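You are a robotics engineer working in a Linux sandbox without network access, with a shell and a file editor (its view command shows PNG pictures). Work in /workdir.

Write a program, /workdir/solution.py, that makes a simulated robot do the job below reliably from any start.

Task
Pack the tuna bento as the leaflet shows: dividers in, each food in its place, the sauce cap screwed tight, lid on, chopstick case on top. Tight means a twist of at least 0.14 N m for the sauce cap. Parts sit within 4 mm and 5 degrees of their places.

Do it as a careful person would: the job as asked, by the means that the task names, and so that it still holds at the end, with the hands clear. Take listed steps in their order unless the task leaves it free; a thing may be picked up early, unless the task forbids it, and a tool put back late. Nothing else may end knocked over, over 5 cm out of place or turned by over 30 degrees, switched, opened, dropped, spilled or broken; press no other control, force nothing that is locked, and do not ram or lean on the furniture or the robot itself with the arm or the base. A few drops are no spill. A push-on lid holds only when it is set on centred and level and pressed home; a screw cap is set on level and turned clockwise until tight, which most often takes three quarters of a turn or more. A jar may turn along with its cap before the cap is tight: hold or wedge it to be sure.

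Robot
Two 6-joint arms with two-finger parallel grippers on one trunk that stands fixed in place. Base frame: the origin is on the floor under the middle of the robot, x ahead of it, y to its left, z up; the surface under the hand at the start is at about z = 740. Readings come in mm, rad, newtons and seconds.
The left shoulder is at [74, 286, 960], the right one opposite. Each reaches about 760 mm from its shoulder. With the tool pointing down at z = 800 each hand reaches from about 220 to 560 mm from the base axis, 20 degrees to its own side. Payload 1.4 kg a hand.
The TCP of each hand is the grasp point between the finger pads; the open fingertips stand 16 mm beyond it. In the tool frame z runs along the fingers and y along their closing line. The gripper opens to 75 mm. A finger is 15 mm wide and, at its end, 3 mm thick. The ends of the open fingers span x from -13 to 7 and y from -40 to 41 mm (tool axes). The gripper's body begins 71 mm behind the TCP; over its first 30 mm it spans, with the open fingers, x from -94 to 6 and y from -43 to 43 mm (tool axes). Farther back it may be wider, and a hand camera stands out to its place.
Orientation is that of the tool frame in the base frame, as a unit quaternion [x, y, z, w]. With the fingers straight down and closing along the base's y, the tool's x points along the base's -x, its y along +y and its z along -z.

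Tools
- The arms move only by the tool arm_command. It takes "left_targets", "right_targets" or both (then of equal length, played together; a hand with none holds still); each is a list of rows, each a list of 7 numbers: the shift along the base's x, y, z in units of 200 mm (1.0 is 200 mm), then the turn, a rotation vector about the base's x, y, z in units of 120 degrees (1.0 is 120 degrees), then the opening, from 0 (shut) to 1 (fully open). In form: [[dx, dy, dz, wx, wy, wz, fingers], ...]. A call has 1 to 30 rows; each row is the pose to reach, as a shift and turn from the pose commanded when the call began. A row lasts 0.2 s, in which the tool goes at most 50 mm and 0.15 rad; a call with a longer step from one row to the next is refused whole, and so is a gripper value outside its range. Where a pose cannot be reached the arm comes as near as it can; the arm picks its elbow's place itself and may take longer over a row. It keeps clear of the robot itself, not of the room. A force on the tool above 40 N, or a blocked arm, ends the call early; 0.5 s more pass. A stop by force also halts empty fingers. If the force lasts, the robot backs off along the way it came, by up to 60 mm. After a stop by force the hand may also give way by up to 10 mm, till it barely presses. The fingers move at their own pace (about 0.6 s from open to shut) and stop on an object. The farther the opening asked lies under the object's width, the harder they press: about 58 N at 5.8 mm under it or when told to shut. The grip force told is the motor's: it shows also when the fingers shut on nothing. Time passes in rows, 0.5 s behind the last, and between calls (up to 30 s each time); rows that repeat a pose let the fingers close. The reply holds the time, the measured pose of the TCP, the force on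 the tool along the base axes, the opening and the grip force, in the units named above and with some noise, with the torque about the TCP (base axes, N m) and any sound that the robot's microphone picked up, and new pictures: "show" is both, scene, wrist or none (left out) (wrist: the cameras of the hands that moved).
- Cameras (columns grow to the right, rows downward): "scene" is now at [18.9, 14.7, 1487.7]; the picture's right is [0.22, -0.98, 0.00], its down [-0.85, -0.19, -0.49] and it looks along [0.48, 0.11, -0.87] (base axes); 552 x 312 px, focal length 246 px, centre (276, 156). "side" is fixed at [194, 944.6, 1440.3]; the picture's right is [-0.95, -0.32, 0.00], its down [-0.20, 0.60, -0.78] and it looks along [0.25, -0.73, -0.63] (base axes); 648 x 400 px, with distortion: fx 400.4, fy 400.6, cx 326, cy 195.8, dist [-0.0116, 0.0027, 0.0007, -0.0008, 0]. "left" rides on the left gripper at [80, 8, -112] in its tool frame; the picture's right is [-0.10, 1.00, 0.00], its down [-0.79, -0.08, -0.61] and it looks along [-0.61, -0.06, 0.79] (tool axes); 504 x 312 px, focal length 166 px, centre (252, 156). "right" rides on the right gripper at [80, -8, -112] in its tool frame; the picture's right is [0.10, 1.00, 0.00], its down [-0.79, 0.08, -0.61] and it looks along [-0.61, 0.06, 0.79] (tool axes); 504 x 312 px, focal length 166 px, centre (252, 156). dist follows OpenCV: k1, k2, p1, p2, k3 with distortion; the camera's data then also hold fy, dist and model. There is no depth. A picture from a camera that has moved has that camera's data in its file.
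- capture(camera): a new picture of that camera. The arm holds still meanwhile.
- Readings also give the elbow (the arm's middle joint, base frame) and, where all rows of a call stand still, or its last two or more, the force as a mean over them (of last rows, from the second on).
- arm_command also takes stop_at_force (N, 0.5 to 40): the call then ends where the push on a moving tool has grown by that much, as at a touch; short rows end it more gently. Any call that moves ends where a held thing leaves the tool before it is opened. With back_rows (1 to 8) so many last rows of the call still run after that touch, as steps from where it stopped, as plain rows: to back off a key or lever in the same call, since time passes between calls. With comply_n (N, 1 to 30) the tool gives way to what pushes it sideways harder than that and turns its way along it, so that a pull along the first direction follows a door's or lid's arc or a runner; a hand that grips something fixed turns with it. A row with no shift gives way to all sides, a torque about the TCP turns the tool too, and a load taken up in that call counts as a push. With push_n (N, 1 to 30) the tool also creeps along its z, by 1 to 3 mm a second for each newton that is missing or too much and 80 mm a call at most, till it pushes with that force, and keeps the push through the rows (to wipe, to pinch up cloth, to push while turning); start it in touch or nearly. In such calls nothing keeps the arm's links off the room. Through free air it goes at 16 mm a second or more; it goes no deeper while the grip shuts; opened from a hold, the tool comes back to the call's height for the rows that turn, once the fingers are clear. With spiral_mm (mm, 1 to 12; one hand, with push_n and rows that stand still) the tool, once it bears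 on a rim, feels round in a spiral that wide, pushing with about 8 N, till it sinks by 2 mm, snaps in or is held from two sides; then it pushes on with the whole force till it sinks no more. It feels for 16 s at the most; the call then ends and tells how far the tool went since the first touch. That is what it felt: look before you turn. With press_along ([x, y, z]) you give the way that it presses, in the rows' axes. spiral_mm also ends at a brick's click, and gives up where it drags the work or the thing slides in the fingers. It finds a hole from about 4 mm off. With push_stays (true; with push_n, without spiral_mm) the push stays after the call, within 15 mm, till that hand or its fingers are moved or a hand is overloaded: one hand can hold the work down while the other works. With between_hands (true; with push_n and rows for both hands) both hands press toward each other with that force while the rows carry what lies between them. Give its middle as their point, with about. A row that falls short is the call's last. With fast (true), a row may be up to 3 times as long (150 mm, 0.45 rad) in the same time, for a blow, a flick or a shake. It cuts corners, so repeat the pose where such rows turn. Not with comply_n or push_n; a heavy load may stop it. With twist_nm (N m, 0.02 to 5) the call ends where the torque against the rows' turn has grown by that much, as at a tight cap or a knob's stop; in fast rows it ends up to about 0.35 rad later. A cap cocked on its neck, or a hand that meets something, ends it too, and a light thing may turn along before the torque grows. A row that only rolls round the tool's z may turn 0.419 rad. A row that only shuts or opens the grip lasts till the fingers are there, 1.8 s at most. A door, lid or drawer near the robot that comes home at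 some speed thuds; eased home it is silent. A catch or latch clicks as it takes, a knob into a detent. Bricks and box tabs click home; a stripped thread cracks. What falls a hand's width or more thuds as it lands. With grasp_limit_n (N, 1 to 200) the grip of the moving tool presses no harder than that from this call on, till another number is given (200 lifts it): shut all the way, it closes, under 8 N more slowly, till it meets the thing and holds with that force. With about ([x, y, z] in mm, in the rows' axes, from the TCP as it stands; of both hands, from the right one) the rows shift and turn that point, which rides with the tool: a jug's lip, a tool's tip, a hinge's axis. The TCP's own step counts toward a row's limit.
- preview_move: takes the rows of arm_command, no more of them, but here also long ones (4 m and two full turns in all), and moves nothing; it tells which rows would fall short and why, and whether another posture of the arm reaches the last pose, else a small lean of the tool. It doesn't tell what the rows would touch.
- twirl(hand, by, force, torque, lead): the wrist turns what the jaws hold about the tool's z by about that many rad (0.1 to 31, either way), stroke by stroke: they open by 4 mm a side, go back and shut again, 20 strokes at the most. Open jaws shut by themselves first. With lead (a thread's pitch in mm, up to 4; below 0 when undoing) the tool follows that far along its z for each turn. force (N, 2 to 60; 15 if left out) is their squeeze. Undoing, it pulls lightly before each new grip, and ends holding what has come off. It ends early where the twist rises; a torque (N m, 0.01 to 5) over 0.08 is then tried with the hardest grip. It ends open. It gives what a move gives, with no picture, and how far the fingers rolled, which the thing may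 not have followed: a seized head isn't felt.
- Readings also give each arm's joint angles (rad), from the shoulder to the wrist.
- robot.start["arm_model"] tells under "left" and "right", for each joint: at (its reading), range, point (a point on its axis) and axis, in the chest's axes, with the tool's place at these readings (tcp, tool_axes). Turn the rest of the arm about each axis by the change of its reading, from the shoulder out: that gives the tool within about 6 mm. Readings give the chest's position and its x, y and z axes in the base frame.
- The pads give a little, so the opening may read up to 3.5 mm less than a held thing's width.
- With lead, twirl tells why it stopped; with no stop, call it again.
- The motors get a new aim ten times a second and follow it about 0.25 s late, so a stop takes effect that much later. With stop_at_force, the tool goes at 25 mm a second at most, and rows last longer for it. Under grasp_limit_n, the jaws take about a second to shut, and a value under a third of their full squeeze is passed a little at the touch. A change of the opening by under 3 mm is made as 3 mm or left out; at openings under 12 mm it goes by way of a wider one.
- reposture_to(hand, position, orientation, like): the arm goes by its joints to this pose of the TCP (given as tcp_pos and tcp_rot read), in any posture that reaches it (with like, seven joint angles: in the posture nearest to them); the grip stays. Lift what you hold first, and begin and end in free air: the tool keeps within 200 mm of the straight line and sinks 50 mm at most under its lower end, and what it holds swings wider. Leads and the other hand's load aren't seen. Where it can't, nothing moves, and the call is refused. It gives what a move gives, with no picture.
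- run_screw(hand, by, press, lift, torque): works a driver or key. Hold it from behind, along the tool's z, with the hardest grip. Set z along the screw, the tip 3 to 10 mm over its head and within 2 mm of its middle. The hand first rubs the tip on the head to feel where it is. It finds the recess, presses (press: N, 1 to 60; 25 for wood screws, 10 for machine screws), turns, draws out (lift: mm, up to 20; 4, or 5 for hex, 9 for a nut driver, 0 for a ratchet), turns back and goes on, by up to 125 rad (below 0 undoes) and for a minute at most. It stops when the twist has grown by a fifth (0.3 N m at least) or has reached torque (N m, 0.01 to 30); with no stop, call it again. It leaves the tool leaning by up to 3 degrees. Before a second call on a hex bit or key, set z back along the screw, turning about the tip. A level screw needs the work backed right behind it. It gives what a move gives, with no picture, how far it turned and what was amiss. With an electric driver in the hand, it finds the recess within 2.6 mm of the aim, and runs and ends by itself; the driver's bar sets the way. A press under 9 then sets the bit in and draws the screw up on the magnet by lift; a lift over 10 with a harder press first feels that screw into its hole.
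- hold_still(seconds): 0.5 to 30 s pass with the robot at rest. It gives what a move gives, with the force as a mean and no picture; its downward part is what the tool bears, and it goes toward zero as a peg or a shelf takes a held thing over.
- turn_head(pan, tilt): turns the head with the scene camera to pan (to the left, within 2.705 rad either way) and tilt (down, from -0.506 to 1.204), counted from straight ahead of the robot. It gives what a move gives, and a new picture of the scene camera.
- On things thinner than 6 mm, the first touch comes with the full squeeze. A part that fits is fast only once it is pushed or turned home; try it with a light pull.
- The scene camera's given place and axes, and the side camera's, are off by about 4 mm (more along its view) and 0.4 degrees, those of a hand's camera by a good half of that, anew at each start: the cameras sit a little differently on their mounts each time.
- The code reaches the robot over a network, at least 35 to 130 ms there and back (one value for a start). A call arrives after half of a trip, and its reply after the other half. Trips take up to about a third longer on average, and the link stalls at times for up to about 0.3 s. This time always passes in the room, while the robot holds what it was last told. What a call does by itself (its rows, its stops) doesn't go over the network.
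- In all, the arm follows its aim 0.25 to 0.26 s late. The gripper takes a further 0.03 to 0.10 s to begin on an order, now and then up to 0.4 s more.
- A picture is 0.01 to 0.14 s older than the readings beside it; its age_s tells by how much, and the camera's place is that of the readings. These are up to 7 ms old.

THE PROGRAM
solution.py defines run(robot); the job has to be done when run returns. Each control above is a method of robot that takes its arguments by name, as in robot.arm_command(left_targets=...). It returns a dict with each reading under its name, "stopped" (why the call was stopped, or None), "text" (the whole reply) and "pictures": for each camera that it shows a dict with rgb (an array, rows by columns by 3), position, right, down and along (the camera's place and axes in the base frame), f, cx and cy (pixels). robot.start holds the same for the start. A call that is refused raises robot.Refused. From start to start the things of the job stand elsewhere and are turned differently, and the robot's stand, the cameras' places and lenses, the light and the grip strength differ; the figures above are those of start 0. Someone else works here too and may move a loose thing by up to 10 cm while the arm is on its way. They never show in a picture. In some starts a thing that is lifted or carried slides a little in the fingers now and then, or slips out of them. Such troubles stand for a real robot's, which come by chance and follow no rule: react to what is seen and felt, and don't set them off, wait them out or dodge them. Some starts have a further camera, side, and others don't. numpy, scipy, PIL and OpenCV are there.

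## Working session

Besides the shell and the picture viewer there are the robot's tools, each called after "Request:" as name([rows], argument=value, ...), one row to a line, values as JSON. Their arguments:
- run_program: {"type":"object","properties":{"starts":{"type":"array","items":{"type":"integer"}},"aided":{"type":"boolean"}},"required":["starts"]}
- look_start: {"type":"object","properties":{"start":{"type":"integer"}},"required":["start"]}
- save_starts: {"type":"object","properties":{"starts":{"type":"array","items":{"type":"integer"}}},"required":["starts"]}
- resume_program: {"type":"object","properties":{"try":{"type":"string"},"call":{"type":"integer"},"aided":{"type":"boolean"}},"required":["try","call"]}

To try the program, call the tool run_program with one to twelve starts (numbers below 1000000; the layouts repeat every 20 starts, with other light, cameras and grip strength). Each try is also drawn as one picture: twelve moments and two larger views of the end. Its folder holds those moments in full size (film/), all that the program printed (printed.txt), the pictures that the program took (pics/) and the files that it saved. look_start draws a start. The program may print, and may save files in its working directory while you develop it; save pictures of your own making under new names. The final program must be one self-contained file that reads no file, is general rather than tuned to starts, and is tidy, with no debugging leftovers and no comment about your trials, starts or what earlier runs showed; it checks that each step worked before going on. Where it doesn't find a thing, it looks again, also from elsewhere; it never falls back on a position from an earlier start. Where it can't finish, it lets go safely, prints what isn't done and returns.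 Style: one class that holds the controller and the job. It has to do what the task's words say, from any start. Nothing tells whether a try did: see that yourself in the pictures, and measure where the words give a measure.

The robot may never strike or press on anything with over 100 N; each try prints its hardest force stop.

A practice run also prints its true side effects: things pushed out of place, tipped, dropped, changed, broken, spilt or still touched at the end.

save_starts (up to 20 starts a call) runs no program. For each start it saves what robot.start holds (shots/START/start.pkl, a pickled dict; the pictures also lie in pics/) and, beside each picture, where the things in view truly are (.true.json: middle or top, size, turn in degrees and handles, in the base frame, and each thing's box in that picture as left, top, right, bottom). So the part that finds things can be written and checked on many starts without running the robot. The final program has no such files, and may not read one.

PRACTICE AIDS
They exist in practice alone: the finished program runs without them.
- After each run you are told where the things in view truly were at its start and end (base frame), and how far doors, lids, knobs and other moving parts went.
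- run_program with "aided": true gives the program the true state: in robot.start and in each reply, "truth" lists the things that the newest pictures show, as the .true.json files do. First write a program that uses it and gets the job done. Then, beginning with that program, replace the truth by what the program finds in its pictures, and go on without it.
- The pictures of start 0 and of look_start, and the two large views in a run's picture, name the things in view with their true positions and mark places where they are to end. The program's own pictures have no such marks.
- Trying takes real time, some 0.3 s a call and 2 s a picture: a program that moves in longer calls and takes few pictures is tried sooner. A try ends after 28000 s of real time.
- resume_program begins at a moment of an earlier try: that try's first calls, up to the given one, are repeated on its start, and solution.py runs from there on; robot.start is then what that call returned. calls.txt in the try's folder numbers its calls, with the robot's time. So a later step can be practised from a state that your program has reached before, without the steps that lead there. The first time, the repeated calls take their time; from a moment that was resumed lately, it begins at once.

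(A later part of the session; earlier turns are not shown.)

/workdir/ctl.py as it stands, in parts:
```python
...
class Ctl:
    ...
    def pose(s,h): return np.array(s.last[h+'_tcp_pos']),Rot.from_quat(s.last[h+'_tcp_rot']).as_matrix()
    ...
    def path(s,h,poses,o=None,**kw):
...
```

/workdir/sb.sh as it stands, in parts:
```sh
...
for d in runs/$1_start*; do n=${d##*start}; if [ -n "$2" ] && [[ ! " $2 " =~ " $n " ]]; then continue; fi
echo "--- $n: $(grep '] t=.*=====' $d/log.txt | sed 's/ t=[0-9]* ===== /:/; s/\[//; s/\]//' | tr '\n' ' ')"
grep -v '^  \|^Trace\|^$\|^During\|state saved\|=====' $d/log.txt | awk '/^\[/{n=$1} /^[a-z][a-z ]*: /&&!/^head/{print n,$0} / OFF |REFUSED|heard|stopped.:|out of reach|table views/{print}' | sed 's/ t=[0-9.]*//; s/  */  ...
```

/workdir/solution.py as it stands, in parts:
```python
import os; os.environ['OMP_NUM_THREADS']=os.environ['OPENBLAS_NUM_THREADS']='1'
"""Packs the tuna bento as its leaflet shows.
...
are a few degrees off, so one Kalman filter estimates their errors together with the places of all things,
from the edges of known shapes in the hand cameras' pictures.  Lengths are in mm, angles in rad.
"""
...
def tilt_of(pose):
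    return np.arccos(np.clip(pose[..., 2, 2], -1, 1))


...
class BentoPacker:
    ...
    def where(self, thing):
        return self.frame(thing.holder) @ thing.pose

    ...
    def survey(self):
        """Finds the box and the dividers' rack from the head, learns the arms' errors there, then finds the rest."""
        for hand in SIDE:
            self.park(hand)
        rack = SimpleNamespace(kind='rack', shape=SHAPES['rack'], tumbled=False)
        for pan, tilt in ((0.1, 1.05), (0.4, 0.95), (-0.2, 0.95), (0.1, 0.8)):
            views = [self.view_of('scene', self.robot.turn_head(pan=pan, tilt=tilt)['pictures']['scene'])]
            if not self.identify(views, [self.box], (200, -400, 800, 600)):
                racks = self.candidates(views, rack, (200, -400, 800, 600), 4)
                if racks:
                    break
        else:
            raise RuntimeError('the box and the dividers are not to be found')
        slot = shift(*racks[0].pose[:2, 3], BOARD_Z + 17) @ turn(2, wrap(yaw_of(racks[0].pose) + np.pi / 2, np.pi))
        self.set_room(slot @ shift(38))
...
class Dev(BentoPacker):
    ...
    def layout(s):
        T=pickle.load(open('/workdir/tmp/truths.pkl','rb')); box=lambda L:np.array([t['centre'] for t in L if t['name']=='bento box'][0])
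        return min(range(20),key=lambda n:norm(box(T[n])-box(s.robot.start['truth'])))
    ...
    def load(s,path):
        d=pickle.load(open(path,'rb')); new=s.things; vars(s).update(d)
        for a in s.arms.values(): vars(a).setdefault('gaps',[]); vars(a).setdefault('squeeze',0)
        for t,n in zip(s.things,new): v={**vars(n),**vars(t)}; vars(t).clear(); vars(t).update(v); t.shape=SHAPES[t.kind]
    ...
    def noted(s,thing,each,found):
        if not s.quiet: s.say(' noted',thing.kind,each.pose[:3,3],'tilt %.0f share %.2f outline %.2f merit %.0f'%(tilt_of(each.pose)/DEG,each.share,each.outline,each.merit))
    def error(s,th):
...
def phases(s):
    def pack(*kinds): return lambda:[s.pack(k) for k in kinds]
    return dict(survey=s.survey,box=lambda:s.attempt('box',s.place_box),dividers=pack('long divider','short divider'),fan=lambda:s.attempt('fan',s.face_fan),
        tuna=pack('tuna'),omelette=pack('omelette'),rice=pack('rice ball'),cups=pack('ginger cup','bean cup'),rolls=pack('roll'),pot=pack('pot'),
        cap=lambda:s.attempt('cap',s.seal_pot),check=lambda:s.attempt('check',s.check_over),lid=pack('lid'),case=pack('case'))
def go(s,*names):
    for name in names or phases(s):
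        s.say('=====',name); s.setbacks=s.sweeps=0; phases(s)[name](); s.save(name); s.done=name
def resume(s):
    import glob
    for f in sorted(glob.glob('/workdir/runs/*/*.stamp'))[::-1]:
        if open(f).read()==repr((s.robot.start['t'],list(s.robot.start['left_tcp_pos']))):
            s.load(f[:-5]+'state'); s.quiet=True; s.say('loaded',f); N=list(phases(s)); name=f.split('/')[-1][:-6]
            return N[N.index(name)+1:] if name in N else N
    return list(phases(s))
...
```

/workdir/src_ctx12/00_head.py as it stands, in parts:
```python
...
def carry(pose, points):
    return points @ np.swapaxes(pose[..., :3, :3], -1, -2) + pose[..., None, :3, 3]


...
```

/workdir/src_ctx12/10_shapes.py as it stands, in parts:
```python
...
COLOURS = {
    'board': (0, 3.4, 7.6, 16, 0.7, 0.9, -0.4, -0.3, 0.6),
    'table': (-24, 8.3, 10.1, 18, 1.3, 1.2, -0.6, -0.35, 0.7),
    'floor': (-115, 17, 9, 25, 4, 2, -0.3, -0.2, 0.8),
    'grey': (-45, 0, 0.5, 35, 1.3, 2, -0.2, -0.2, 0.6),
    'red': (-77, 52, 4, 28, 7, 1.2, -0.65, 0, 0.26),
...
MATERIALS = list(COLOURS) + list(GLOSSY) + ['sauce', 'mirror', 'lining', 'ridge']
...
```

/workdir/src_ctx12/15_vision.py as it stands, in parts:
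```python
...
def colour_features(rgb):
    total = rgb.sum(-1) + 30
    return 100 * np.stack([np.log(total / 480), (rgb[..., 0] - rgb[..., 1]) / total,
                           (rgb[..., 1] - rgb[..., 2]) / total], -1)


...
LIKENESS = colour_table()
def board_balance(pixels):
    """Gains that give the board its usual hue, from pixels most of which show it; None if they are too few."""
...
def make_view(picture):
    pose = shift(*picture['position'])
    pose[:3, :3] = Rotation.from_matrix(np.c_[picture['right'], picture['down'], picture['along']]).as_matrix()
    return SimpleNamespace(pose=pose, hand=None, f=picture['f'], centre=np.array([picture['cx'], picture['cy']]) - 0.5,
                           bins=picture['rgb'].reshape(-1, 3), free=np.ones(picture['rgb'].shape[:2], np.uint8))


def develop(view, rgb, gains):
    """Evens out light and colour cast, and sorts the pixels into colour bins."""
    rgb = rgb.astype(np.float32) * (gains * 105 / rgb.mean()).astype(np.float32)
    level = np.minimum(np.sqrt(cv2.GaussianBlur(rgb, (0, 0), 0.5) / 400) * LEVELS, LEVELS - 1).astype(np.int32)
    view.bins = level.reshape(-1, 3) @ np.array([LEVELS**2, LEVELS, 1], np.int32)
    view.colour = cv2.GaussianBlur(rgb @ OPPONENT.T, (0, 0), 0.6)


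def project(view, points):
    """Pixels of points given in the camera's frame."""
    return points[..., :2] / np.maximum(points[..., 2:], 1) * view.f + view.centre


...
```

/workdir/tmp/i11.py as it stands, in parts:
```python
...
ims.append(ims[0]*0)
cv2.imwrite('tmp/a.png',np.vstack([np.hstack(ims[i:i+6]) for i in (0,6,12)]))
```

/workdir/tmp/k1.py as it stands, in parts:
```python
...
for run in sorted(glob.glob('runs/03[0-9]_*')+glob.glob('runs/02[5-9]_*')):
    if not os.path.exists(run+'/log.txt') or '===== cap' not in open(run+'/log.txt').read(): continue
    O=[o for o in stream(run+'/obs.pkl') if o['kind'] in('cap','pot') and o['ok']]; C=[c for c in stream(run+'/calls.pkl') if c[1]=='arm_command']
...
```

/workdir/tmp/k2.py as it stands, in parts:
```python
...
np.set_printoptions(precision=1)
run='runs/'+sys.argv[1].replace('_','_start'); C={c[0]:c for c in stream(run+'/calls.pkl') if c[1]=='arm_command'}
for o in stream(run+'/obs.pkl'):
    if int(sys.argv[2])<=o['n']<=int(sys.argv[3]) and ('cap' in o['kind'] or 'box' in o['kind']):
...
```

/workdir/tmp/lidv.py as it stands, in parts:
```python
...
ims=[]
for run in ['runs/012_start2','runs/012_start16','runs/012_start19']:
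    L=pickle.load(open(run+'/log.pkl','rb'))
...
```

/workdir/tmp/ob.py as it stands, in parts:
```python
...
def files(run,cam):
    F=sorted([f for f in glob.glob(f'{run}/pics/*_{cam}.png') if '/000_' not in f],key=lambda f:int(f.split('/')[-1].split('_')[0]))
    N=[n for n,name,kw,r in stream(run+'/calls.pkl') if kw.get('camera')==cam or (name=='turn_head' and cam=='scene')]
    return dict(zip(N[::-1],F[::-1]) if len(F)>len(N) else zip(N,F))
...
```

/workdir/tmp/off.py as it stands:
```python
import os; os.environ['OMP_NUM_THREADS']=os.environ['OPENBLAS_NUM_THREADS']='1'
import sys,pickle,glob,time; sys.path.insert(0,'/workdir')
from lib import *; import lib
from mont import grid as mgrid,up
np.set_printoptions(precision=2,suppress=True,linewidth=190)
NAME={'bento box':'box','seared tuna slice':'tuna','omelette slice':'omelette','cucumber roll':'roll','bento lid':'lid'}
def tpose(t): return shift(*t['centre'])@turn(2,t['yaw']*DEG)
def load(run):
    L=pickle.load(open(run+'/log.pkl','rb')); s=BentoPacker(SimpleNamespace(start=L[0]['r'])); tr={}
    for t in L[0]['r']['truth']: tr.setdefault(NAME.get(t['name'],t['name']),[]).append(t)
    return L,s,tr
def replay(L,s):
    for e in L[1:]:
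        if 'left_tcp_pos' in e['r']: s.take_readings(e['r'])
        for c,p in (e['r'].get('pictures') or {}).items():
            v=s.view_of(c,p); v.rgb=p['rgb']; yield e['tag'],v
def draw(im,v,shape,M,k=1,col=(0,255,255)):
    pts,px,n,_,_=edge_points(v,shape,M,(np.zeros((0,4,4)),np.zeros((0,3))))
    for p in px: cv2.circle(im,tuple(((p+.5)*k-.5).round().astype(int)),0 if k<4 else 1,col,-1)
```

```bash
cd /workdir && sed -n 1,30p src/10_shapes.py && cat > tmp/rp.py <<'E'
"""replay(run, phase, until): re-runs the dev build on a try's recorded replies; returns the packer at that call"""
import os,sys,pickle,glob,json,importlib.util,cv2,numpy as np
os.environ['OMP_NUM_THREADS']=os.environ['OPENBLAS_NUM_THREADS']='1'
def stream(path):
    f=open(path,'rb')
    while True:
        try: yield pickle.load(f)
        except Exception: return
class Stop(BaseException): pass
def module(path='/workdir/solution.py'):
    spec=importlib.util.spec_from_file_location('sol',path); m=importlib.util.module_from_spec(spec); sys.modules['sol']=m; spec.loader.exec_module(m); return m
class Replay:
    class Refused(Exception): pass
    def __init__(s,run,until):
        s.run=run; s.until=until; s.calls={c[0]:c for c in stream(run+'/calls.pkl')}; s.n=0
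        s.start=s.calls[0][3] if 0 in s.calls else pickle.load(open('/workdir/shots/%s/start.pkl'%run.split('start')[-1],'rb')); s.files={}
        for cam in('left','right','scene'):
            F=sorted([f for f in glob.glob(f'{run}/pics/*_{cam}.png') if '/000_' not in f],key=lambda f:int(f.split('/')[-1].split('_')[0]))
            N=[n for n,name,kw,r in s.calls.values() if kw.get('camera')==cam or(name=='turn_head' and cam=='scene')]
            s.files.update({n:(cam,f) for n,f in zip(N[::-1],F[::-1])})
    def picture(s,n):
        cam,f=s.files[n]; j=json.load(open(f[:-3]+'json')); j['rgb']=cv2.imread(f)[...,::-1].copy(); return cam,j
    def __getattr__(s,name):
        def call(**kw):
            s.n+=1
            if s.n>s.until: raise Stop
            if s.n not in s.calls: raise s.Refused('recorded')
            _,was,_,r=s.calls[s.n]; r=dict(r)
            if was!=name: print('DIVERGED at',s.n,was,name); raise Stop
            if s.n in s.files: cam,j=s.picture(s.n); r['pictures']={cam:j}
            return r
        return call
def replay(m,run,phase,until,hook=None):
    run='/workdir/runs/'+run.replace('_','_start'); os.makedirs('/workdir/tmp/rp',exist_ok=True); os.chdir('/workdir/tmp/rp')
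    r=Replay(run,until); s=m.Dev(r); s.quiet=True; N=list(m.phases(s)); k=N.index(phase)
    if k:
        s.load(f'{run}/{N[k-1]}.state'); r.n=s.robot.n=int([l for l in open(run+'/log.txt') if '===== '+phase in l][0].split(']')[0][1:])
    if hook: hook(s)
    try: m.go(s,*N[k:])
    except Stop: pass
    os.chdir('/workdir'); return s
E
cp solution.py tmp/sol033.py
cat > tmp/r1.py <<'E'
from rp import *
m=module('/workdir/tmp/sol033.py'); K={}
def hook(s):
    old=s.candidates
    def cand(views,thing,region,count):
        f=old(views,thing,region,count); K['views'],K['region']=views,region
        if thing.kind in('pot','roll'): [print(thing.kind,e.pose[:3,3],'tilt %.0f share %.2f outline %.2f merit %.0f'%(m.tilt_of(e.pose)*57.3,e.share,e.outline,e.merit)) for e in f[:6]]
        return f
    s.candidates=cand
s=replay(m,'033_6','survey',59,hook)
for t in s.things: print(t.kind,None if t.pose is None else s.where(t)[:3,3])
print([v.n for v in K['views']])
E
time python tmp/r1.py
```

```text
# ---------------------------------------------------------------- shapes

# Colour of each material as brightness, red over green and green over blue (see colour_features, times 100):
# means, spreads and the three correlations.
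COLOURS = {
    'board': (0, 3.4, 7.6, 16, 0.7, 0.9, -0.4, -0.3, 0.6),
    'table': (-24, 8.3, 10.1, 18, 1.3, 1.2, -0.6, -0.35, 0.7),
    'floor': (-115, 17, 9, 25, 4, 2, -0.3, -0.2, 0.8),
    'grey': (-45, 0, 0.5, 35, 1.3, 2, -0.2, -0.2, 0.6),
    'red': (-77, 52, 4, 28, 7, 1.2, -0.65, 0, 0.26),
    'black': (-130, 1.5, 6, 40, 2, 4, 0, -0.5, 0.4),
    'brown': (-115, 10, 6, 30, 4.5, 3, -0.7, -0.4, 0.3),
    'flesh': (-45, 28, -0.7, 22, 7, 1.3, -0.85, 0.4, -0.5),
    'fat': (15, 6, 3.3, 20, 1.8, 1.3, -0.5, -0.3, 0),
    'crust': (-75, 10, 11, 30, 2.8, 2.8, -0.7, -0.8, 0.7),
    'yellow': (-3, 5.5, 21, 26, 2.4, 3.5, -0.78, -0.2, 0.5),
    'white': (15, 0, 2, 22, 0.9, 1.5, -0.37, -0.59, -0.1),
    'green': (-41, -9.7, 19, 30, 4.6, 7, 0.3, -0.41, -0.9),
    'pink': (-10, 11, 0.7, 28, 2.1, 1.5, -0.57, -0.31, -0.16),
}
# Glossy materials mirror what is around them, and so may look like any of several others.
GLOSSY = {'lacquer': ('red', 'flesh', 'pink'), 'lacquer side': ('red', 'flesh', 'brown', 'floor', 'crust'),
          'black lacquer': ('black', 'grey'), 'rice': ('white', 'grey'),
          'glazed flesh': ('flesh', 'pink'), 'glazed fat': ('fat', 'white'),
          'seared': ('crust', 'brown', 'floor'), 'dark gloss': ('brown', 'floor'), 'glare': ('black', 'grey', 'white')}
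MATERIALS = list(COLOURS) + list(GLOSSY) + ['sauce', 'mirror', 'lining', 'ridge']


def solid(rings, place=np.eye(4), traced=None, posts=slice(None)):
    """Faces and edges of a stack of rounded rectangles.
[0] t=0 ===== survey
[36] t=82 table views
pot [287.2 101.1 758.3] tilt 90 share 0.53 outline 0.32 merit 119
pot [378.4 -75.  764.4] tilt 0 share 0.39 outline 0.44 merit 101
roll [ 479.8 -131.9  762. ] tilt 0 share 0.76 outline 0.98 merit 670
roll [ 296.7 -267.5  756.1] tilt 90 share 0.54 outline 0.77 merit 210
roll [ 297.3 -267.7  756. ] tilt 90 share 0.49 outline 0.68 merit 143
roll [ 655.6 -312.3  760.8] tilt 46 share 0.39 outline 0.76 merit 123
roll [ 297.8 -266.5  761.2] tilt 128 share 0.34 outline 0.70 merit 82
roll [672.5  29.7 751.7] tilt 0 share 0.18 outline 0.60 merit 14Traceback (most recent call last):
  File "/workdir/tmp/r1.py", line 10, in <module>
    s=replay(m,'033_6','survey',59,hook)
  File "/workdir/tmp/rp.py", line 39, in replay
    try: m.go(s,*N[k:])
         ~~~~^^^^^^^^^^
  File "/workdir/tmp/sol033.py", line 2543, in go
    s.say('=====',name); s.setbacks=s.sweeps=0; phases(s)[name](); s.save(name); s.done=name
                                                                   ~~~~~~^^^^^^
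  File "/workdir/tmp/sol033.py", line 2484, in save
    pickle.dump({k:v for k,v in vars(s).items() if k not in('robot','obs','t0')},open(name+'.state','wb')); s.say('state saved',name); open(name+'.stamp','w').write(repr((s.robot.t,list(s.robot.last['left_tcp_pos']))))
    ~~~~~~~~~~~^^^^^^^^^^^^^^^^^^^^^^^^^^^^^^^^^^^^^^^^^^^^^^^^^^^^^^^^^^^^^^^^^^^^^^^^^^^^^^^^^^^^^^^^^^^
AttributeError: Can't get local object 'hook.<locals>.cand'

real	0m17.321s
user	0m20.592s
sys	0m0.149s
```

```bash
cd /workdir && sed -i "s/^    r=Replay(run,until); s=m.Dev(r); s.quiet=True;/    m.Dev.save=lambda s,name:None; r=Replay(run,until); s=m.Dev(r); s.quiet=True;/" tmp/rp.py && ls runs | grep start16 | tr '\n' ' '; python - <<'E'
import pickle
T=pickle.load(open('/workdir/tmp/truths.pkl','rb'))
print([ (t['centre'],t['tilt'],t['yaw']) for t in T[16] if 'tuna' in t['name']])
E
grep -h "look for" runs/03[0-3]_*/log.txt | awk '{k=$5; if($6!~/^\[/)k=k"_"$6; for(i=1;i<=NF;i++) if($i=="ok"){print k,$(i-3),$(i+1)}}' | sort | awk '{a[$1" r"$2]=a[$1" r"$2]" "$3} END{for(k in a)print k":"a[k]}' | sort | cut -c1-260
```

```text
012_start16 024_start16 028_start16 029_start16 [([228.0, -378.0, 751.0], 90.0, -179.0), ([405.0, -375.0, 758.0], 0.0, -65.0), ([421.0, -321.0, 758.0], 0.0, -69.0)]
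bean_cup r30: 1.14 1.17 1.19 1.22 1.25 1.25 1.30 1.38 1.39
box r140: 1.13 1.30 1.37 1.40 1.49 1.55 1.64 1.66 1.67 1.92 2.05 2.11
cap r140: 1.54
cap r30: 0.71 0.97 1.30 1.34 1.38 1.39 1.43 1.44 1.47 1.50 1.53
case r140: 0.98 1.20 1.25 1.32 1.48 1.76 1.84 1.86 1.96 2.06
case r30: 1.22
divided_box r140: 1.88
ginger_cup r30: 1.03 1.14 1.18 1.22 1.23 1.23 1.27 1.28 1.30 1.30 1.35 1.39
lid r140: 1.95 2.00 2.02 2.02 2.03 2.07 2.08 2.10 2.11
omelette r140: 2.13 2.24
omelette r30: 0.91 0.95 1.08 1.10 1.10 1.12 1.16 1.17 1.23 1.24 1.25 1.28 1.31
pot r30: 0.76 0.82 0.84 0.88 0.89 0.89 0.89 0.91 0.91 0.91 0.93 0.93 0.94 0.94 0.94 0.96 0.97 0.99 1.02 1.02 1.03 1.04 1.05 1.07 1.08 1.08 1.09 1.10 1.17
rice_ball r140: 0.99 1.24
rice_ball r30: 0.64 0.83 0.89 0.94 0.96 1.01 1.02 1.06 1.06 1.06 1.07 1.08 1.08 1.09 1.10 1.10 1.10 1.11 1.11 1.11 1.12 1.12 1.12 1.12 1.13 1.13 1.14 1.15 1.15 1.16 1.18 1.18 1.19 1.19 1.20 1.22 1.22 1.22 1.23 1.24 1.24 1.24 1.25 1.25 1.25 1.26 1.26 1.26 1.27 
roll r140: 1.94
roll r30: 1.03 1.06 1.06 1.06 1.09 1.09 1.10 1.11 1.12 1.13 1.13 1.13 1.14 1.14 1.16 1.16 1.17 1.18 1.18 1.21 1.21 1.22 1.22 1.23 1.23 1.23 1.24 1.27 1.28 1.28 1.32
short_divider r140: 0.94
tuna r140: 1.28
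tuna r30: 0.64 0.71 0.75 0.83 0.99 1.01 1.08 1.13 1.14 1.14 1.15 1.16 1.17 1.17 1.18 1.21 1.25 1.26 1.28
```

```bash
cd /workdir && cat > tmp/r2.py <<'E'
"""colour of the lying tuna's side"""
from ob import *
import json
ims=[]
def show1(run,cam,n,P):
    f=files(run,cam)[n]; j=json.load(open(f[:-3]+'json')); j['rgb']=cv2.imread(f)[...,::-1].copy(); v=make_view(j)
    p=carry(inv(v.pose),np.array([P],float))[0]; u,w=project(v,p)
    return j,u,w,p[2]
for run,P,rng_ in(('runs/033_start6',(355,-48,761),(290,330)),('runs/029_start16',(228,-378,751),(30,70)),('runs/028_start16',(228,-378,751),(60,2000))):
    cand=[]
    for cam in('right','left'):
        for n in files(run,cam):
            if rng_[0]<=n<=rng_[1]:
                j,u,w,d=show1(run,cam,n,P)
                if 30<u<474 and 30<w<170 and 30<d<330: cand.append((d,n,j,u,w))
    for d,n,j,u,w in sorted(cand,key=lambda c:c[0])[:4]:
        rgb=j['rgb']; v=make_view(j); bal=board_balance(rgb.reshape(-1,3)[::7]); develop(v,rgb,bal); u,w=int(np.clip(u,40,464)),int(np.clip(w,40,272))
        L=LIKENESS[MATERIALS.index('seared')][v.bins].reshape(312,504); L=np.repeat(((L+1)*127).astype(np.uint8)[...,None],3,2)
        im=np.hstack([cv2.resize(a[w-40:w+40,u-40:u+40],None,fx=2.5,fy=2.5,interpolation=cv2.INTER_CUBIC) for a in(rgb,L)]); cv2.putText(im,f'{run[5:]} {n} d{d:.0f}',(3,14),0,.5,(255,255,0),1); ims.append(im)
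while len(ims)%4: ims.append(ims[0]*0)
cv2.imwrite('tmp/a.png',np.vstack([np.hstack(ims[j:j+4]) for j in range(0,len(ims),4)])[...,::-1])
E
python tmp/r2.py
```

```text
(no output)
```

View /workdir/tmp/a.png

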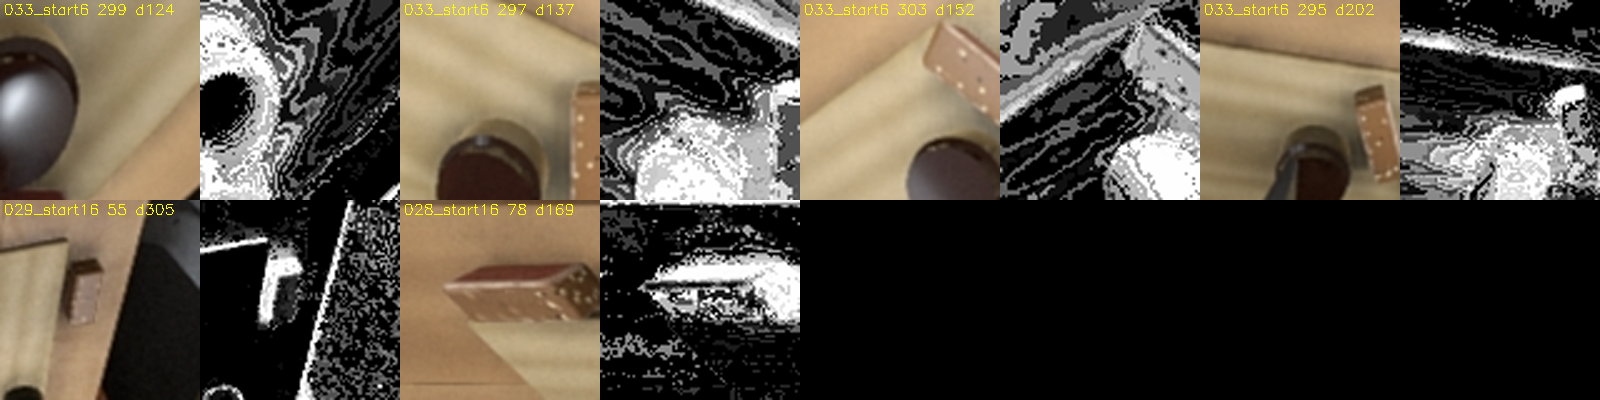

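```bash
cd /workdir && cat > tmp/r3.py <<'E'
from ob import *
import json
def load(run,cam,n):
    f=files(run,cam)[n]; j=json.load(open(f[:-3]+'json')); j['rgb']=cv2.imread(f)[...,::-1].copy(); return j
ims=[]
for run,P,rng_ in(('runs/033_start6',(357,-22,761),(290,330)),('runs/029_start16',(228,-378,751),(30,70)),('runs/028_start16',(228,-378,751),(30,2000)),('runs/024_start16',(228,-378,751),(30,2000)),('runs/012_start16',(228,-378,751),(0,2000))):
    if not os.path.exists(run+'/calls.pkl'): continue
    cand=[]
    for cam in('right','left'):
        for n in files(run,cam):
            if rng_[0]<=n<=rng_[1]:
                j=load(run,cam,n); v=make_view(j); p=carry(inv(v.pose),np.array([P],float))[0]; u,w=project(v,p)
                if 15<u<490 and 10<w<200 and 30<p[2] and norm(p)<400: cand.append((norm(p),n,j,u,w))
    for d,n,j,u,w in sorted(cand,key=lambda c:c[0])[:6]:
        rgb=j['rgb']; bal=board_balance(rgb.reshape(-1,3)[::7]); u,w=int(np.clip(u,40,464)),int(np.clip(w,40,272))
        F=colour_features(cv2.GaussianBlur(rgb*(bal*105/rgb.mean()),(0,0),.5)); G=np.dstack([(F[...,1]-3)*20,(F[...,0]+120)*1.5,(16-F[...,2])*18]).clip(0,255).astype(np.uint8)
        im=np.hstack([cv2.resize(a[w-40:w+40,u-40:u+40],None,fx=2.5,fy=2.5,interpolation=cv2.INTER_CUBIC) for a in(rgb,G)]); cv2.putText(im,f'{run[5:]} {n} {u},{w}',(3,14),0,.5,(255,255,0),1); ims.append(im)
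while len(ims)%4: ims.append(ims[0]*0)
cv2.imwrite('tmp/a.png',np.vstack([np.hstack(ims[j:j+4]) for j in range(0,len(ims),4)])[...,::-1])
E
python tmp/r3.py
```

```text
(no output)
```

View /workdir/tmp/a.png

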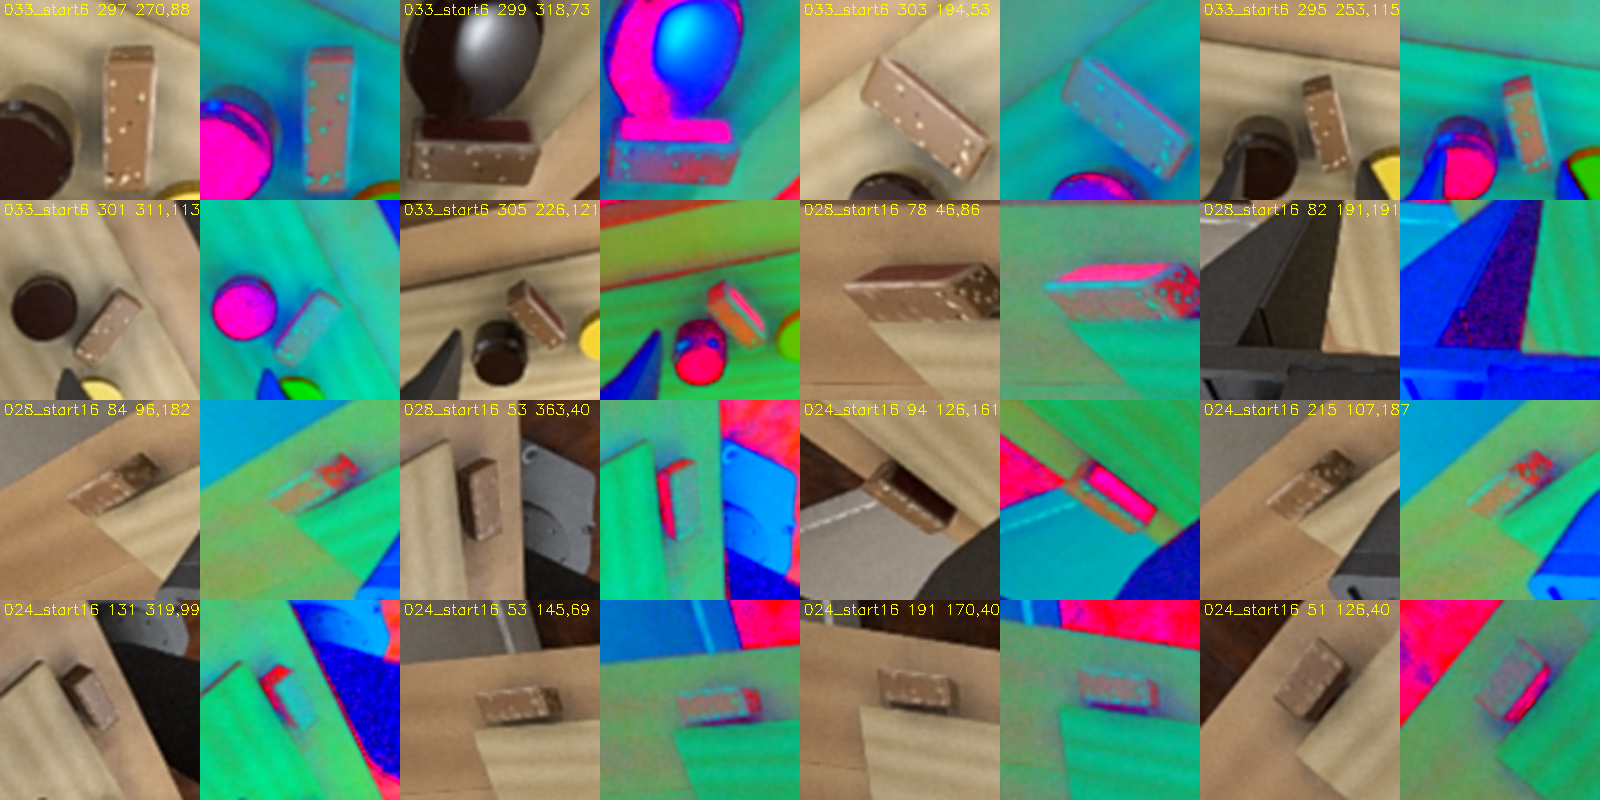

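```bash
cd /workdir && cat > tmp/r4.py <<'E'
from ob import *
import json
S=[('033_6',297,270,88,(128,122),(180,20)),('033_6',299,318,73,(75,160),(185,180)),('033_6',303,194,53,(125,118),(25,25)),('033_6',295,253,115,(127,125),(100,20)),('033_6',301,311,113,(110,125),(180,30)),('033_6',305,226,121,(135,118),(60,25)),
('028_16',78,46,86,(110,103),(60,30)),('028_16',84,96,182,(100,92),(50,150)),('028_16',53,363,40,(85,100),(90,20)),('024_16',215,107,187,(95,92),(30,150)),('024_16',131,319,99,(98,103),(150,170)),('024_16',53,145,69,(103,105),(160,70)),('024_16',191,170,40,(113,85),(40,75)),('024_16',51,126,40,(120,72),(70,150))]
names=list(COLOURS)
for r,n,u,w,a,b in S:
    run='runs/'+r.replace('_','_start'); cam='right' if n in files(run,'right') else 'left'; rgb=cv2.imread(files(run,cam)[n])[...,::-1].copy()
    O=[o for o in stream(run+'/obs.pkl') if o['hand']==cam]; g=min(O,key=lambda o:abs(o['n']-n))['gains']
    F=colour_features(rgb*(g*105/rgb.mean())); out=[]
    for x,y in(a,b):
        x,y=int(u-40+x/2.5),int(w-40+y/2.5); out.append(np.median(F[y-2:y+3,x-2:x+3].reshape(-1,3),0))
    print(r,n,'side',out[0].round(1),'table',out[1].round(1))
E
python tmp/r4.py
```

```text
033_6 297 side [-41.8  10.    9.7] table [-16.7   5.    6.1]
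033_6 299 side [-66.4   8.3   7.9] table [-2.9  6.8  7.8]
033_6 303 side [-24.4   5.9   5.4] table [-13.8   6.4   7.9]
033_6 295 side [-36.1  11.   10.7] table [2.  6.2 8.4]
033_6 301 side [-4.7  6.   5.5] table [8.9 5.6 6.1]
033_6 305 side [-52.8  11.2  10.6] table [-12.4   7.5   9.4]
028_16 78 side [-37.    9.9   9.5] table [-11.5   7.2   9. ]
028_16 84 side [-22.6  10.3   9.7] table [-5.9  8.5  9.1]
028_16 53 side [-9.4  6.6  5.6] table [8.9 5.9 7. ]
024_16 215 side [-26.9  10.   10.2] table [-2.3  8.2  9.4]
024_16 131 side [7.4 4.6 3.8] table [25.3  6.1  8.1]
024_16 53 side [-41.8   9.6   8.8] table [-16.8   7.4   9. ]
024_16 191 side [-41.3   9.5   8.3] table [-24.8   8.3   8.8]
024_16 51 side [-45.5   8.2   6.4] table [-21.    7.5   7.6]
```

```bash
cd /workdir && cat tmp/ed.py; sed -n 1,74p src/30_plan.py; cat exp/j3.py; ./lg.sh 033_3 omelette 30 | grep -v "see .* FAILED" | cut -c1-200
```

```text
import os; os.chdir('/workdir')
def sub(path, old, new):
    s=open(path).read(); assert old in s, (path, old[:60]); open(path,'w').write(s.replace(old,new,1))
def between(path, a, b, new):
    s=open(path).read(); i=s.index(a); j=s.index(b,i) if b else len(s); open(path,'w').write(s[:i]+new+s[j:])
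    # ------------------------------------------------------------ keeping clear

    def solids(self, without=(), floor=True, room=True):
        solids = self.fixtures + self.floors * floor if room else []
        for thing in self.known(without):
            if thing.holder not in SIDE and not (thing.holder == 'box' and self.box in without):
                pose, shape = self.where(thing), thing.shape
                corner = 0 if shape.period else shape.half[0]
                solids += [(pose @ shift(*middle), half, corner) for middle, half in [*shape.boxes, *shape.panes]]
        return solids

    def clearance(self, tools, balls, without=(), floor=True):
        return (distances(carry(tools, balls[:, :3]), self.solids(without, floor)) - balls[:, 3]).min(-1)

    def held(self, hand):
        return next((thing for thing in self.things if thing.holder == hand), None)

    def bulk(self, hand, opening):
        """Balls for the hand with what it holds."""
        thing, balls = self.held(hand), hand_points(opening, 8)
        if thing is None:
            balls = np.r_[balls, hand_points(opening / 3, 12)[:-len(BODY_POINTS)]]
        else:
            load = carry(thing.pose, corner_points(thing.shape))
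            balls = np.r_[balls, np.c_[load, np.full(len(load), 12 * (thing is self.box))]]
        return balls

    def rough_joints(self, hand, tools):
        errors = self.arms[hand].errors
        return inverse(hand, tools) - errors[:6] - errors[6:12] * [0, 10, 5, 1, 0, 0]

    def awkwardness(self, hand, tools):
        """How near these poses are to the ends of the arm's reach; infinite beyond them.  A stretched arm shakes."""
        q = self.rough_joints(hand, tools)
        margin = joint_margin(q)
        stretch = np.interp(q[..., 2], [0.52, 0.68, 0.9], [8, 0.6, 0])
        return np.where(margin > 0.07, (0.3 - margin).clip(0) * 4 + stretch, np.inf)

    def route(self, hand, goal, balls, margin):
        """Joint angles to pass on the way to these, so that the hand keeps clear; None if there are none."""
        arm = self.arms[hand]
        ends = np.array([arm.goal, goal])
        tools = true_tool(hand, ends, 0, arm.errors)
        room = np.minimum(self.clearance(tools, balls), margin)
        inward = unit([60, 300 * SIDE[hand]] - tools[:, :2, 3])
        ways = [ends]
        for rise, pull in sorted(zip(*grid([0, 20, 45, 75, 110, 160, 220], [0, 40, 100, 170])), key=sum):
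            raised = shift(*(pull * inward).T, tools[:, 2, 3].max() + rise - tools[:, 2, 3]) @ tools
            above = np.clip(self.joints_for(hand, raised), JOINT_LOW + 0.05, JOINT_HIGH - 0.05)
            ways.append(np.r_[ends[:1], above, ends[1:]])
        for way in ways:
            path = np.vstack([np.linspace(a, b, int((abs(b - a) * JOINT_LEVER).sum() / 15) + 2)
                              for a, b in zip(way, way[1:])])
            gone = np.r_[0, np.cumsum(norm(np.diff(path, axis=0) * JOINT_LEVER, axis=1))]
            needed = np.minimum(np.minimum(room[0] + 0.15 * gone, room[1] + 0.15 * (gone[-1] - gone)), margin) - 2
            if (self.clearance(true_tool(hand, path, 0, arm.errors), balls) > needed).all():
                return way[1:]
        return None

    def travel(self, hand, goal, opening=None):
        """Takes the arm to these joint angles through free air."""
        arm = self.arms[hand]
        for _ in range(3):
            if arm.command is None:
                self.regain_command(hand)
            width = arm.width if self.held(hand) else max(arm.width, opening or 0)
            way = self.route(hand, goal, self.bulk(hand, width), arm.margin)
            if way is None:
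                return False
            pace, opening = (0.6, None) if self.held(hand) else (1.0, opening)
            if self.follow(hand, self.sweep(hand, way, pace), opening):
                return True
        return False

def experiment(s):
    global SOFT_SQUEEZE
    s.quiet=True; todo=resume(s); n=s.layout() if 'survey' in todo else -1
    if n in (2,4,7,13,14): todo=['survey','box','fan','lid','case']
    if n in (0,3,9): todo=['survey','box','fan','rice','rolls']
    if n in (1,): SOFT_SQUEEZE=40; todo=['survey','box','fan','omelette','cups','rolls','rice']
    go(s,*todo)
--- 033_3
[410] ===== omelette
[410] PICK omelette right [603.7 -91.7 760.9] tilt 0 tool tilt 25 askew 0 open 46/26 cost 1.1/1.7 -> [376.3 18.5 761. ] yaw 90 tilt 0
[423] grasp miss [ 1.4 -0. 1.1 -0.1 0.8 0. ] width 24.4 force 7.9
[432] PICK omelette left [374.6 18.8 760.9] tilt 0 tool tilt 0 askew 0 open 62/42 cost 0.4/0.9 -> [528.1 469.7 770.9] yaw -60 tilt 0
placing the omelette: the fingers do not get round the omelette
[447] setback 1
[452] look for omelette [373.6 18.4 761. ] 30 from 448 ok 1.10 0.00 tilt 0
[452] PICK omelette left [373.6 19.4 761.2] tilt 0 tool tilt 0 askew 0 open 62/42 cost 1.9/2.4 -> [528.1 469.5 770.9] yaw -60 tilt 0
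placing the omelette: the fingers do not get round the omelette
[466] setback 2
[472] look for omelette [373.4 18.7 761.2] 30 from 467 ok 1.17 0.00 tilt 0
[472] PICK omelette left [373.3 17.9 760.9] tilt 0 tool tilt 0 askew 0 open 62/42 cost 3.4/3.9 -> [528. 469.4 770.9] yaw -60 tilt 0
placing the omelette: the fingers do not get round the omelette
[486] setback 3
[491] look for omelette [373.3 18.5 760.7] 30 from 487 ok 1.12 0.00 tilt 0
[491] PICK omelette right [373.3 19.1 760.9] tilt 0 tool tilt 0 askew 0 open 62/42 cost 0.2/0.9 -> [376.3 18.5 761. ] yaw 0 tilt 0
placing the omelette: the fingers do not get round the omelette
[507] setback 4
[513] look for omelette [374.3 18.8 761. ] 30 from 508 ok 1.25 0.00 tilt 0
[518] look for roll [434.8 -27.3 762. ] 30 from 513 FAILED 
[524] look for roll [434.8 -27.3 762. ] 140 from 518 ok 1.94 0.00 tilt 0
[529] look for roll [413.6 32.5 761.8] 30 from 524 ok 1.22 0.00 tilt 0
[529] PICK omelette left [373. 17.9 761.2] tilt 0 tool tilt 0 askew 0 open 46/26 cost 0.1/1.5 -> [389. -41.4 761. ] yaw 110 tilt 0
[536] grasp miss [ 1.3 1. 1.9 -0.1 0.5 -0.4] width 25.2 force 3.8
[545] PICK omelette left [338.3 329.3 761. ] tilt 0 tool tilt 0 askew 0 open 62/42 cost 0.4/0.9 -> [528.2 469.7 771. ] yaw 120 tilt 0
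[552] grasp miss [ 1. 0.4 0.6 -0.1 0.1 0.3] width 40.7 force 3.2
[587] release [-0.1 0.5 3.9 0.1 -0. 0. ] width 40.7 true [-1. 2. 6.] yaw 0 tilt 1
[591] SITS omelette [-1.3 1.6 0. ] yaw 0.1 tilt 0.0 true [-1. 2. 0.] yaw 0 tilt 0
```

```bash
cd /workdir && grep "look for" runs/0[23][0-9]_*/log.txt | grep -v "for pot" | awk '{for(i=1;i<=NF;i++) if($i=="ok" && $(i+1)<0.95 || $i=="FAILED" && $(i+1)>0.3) print}' | sed 's/runs.//; s/.log.txt//; s/t=[0-9]*//; s/  */ /g' | cut -c1-140 | tail -32
```

```text
029_start12: s.merits=[]; n=s.robot.n; ok=super().look_for(th,p,r,c); s.say(' look for',th.kind,p,r,'from',n,'ok' if ok else 'FAILED',*['%.2
029_start16: s.merits=[]; n=s.robot.n; ok=super().look_for(th,p,r,c); s.say(' look for',th.kind,p,r,'from',n,'ok' if ok else 'FAILED',*['%.2
029_start5:[352] look for rice ball [ 683.9 -305.3 760.4] 30 from 347 ok 0.91 0.74 0.41 tilt 13
030_start1:[139] look for omelette [ 377.5 -200. 761.2] 30 from 133 ok 0.91 0.00 tilt 0
030_start13:[68] look for rice ball [ 588. -372.3 754.5] 30 from 64 ok 0.94 0.81 0.48 tilt 0
030_start9:[67] look for rice ball [ 556.5 -449.6 754.5] 30 from 63 ok 0.83 0.81 0.72 tilt 0
031_start0:[68] look for rice ball [ 644.9 -195.2 754.5] 30 from 62 ok 0.89 0.77 0.00 tilt 0
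031_start1:[873] look for cap [491.9 392.2 754.8] 30 from 869 ok 0.71 0.41 0.00 tilt 55
032_start4:[97] look for cap [ 548.7 -383.5 754.9] 140 from 91 FAILED 0.70 0.00 tilt 0
032_start4:[343] look for omelette [ 357. -300.6 761. ] 140 from 337 FAILED 0.31 0.00 tilt 0
032_start6:[86] look for rice ball [ 665.4 -318.1 755.3] 30 from 81 ok 0.64 0.00 tilt 1
032_start6:[97] look for roll [683.5 31. 751.8] 30 from 90 FAILED 0.46 0.44 0.44 tilt 90
032_start6:[104] look for roll [683.5 31. 751.8] 140 from 97 FAILED 0.71 0.69 0.69 tilt 90
032_start6:[211] look for short divider [331.8 160.4 767.1] 140 from 205 ok 0.94 0.00 tilt 0
033_start6:[336] look for tuna [506.3 573. 758.3] 30 from 328 ok 0.83 0.61 0.54 tilt 90
033_start6:[343] look for tuna [505.2 574.4 750.5] 30 from 339 ok 0.75 0.70 0.68 tilt 90
033_start6:[369] look for tuna [505.2 573.5 750.4] 30 from 364 ok 0.64 0.55 0.54 tilt 69
033_start6:[392] look for tuna [499.1 576.4 750.6] 30 from 387 ok 0.71 0.64 0.60 tilt 90
033_start8:[1167] look for cap [464.8 338.3 765.6] 140 from 1161 FAILED 0.57 0.53 0.00 tilt 0
```

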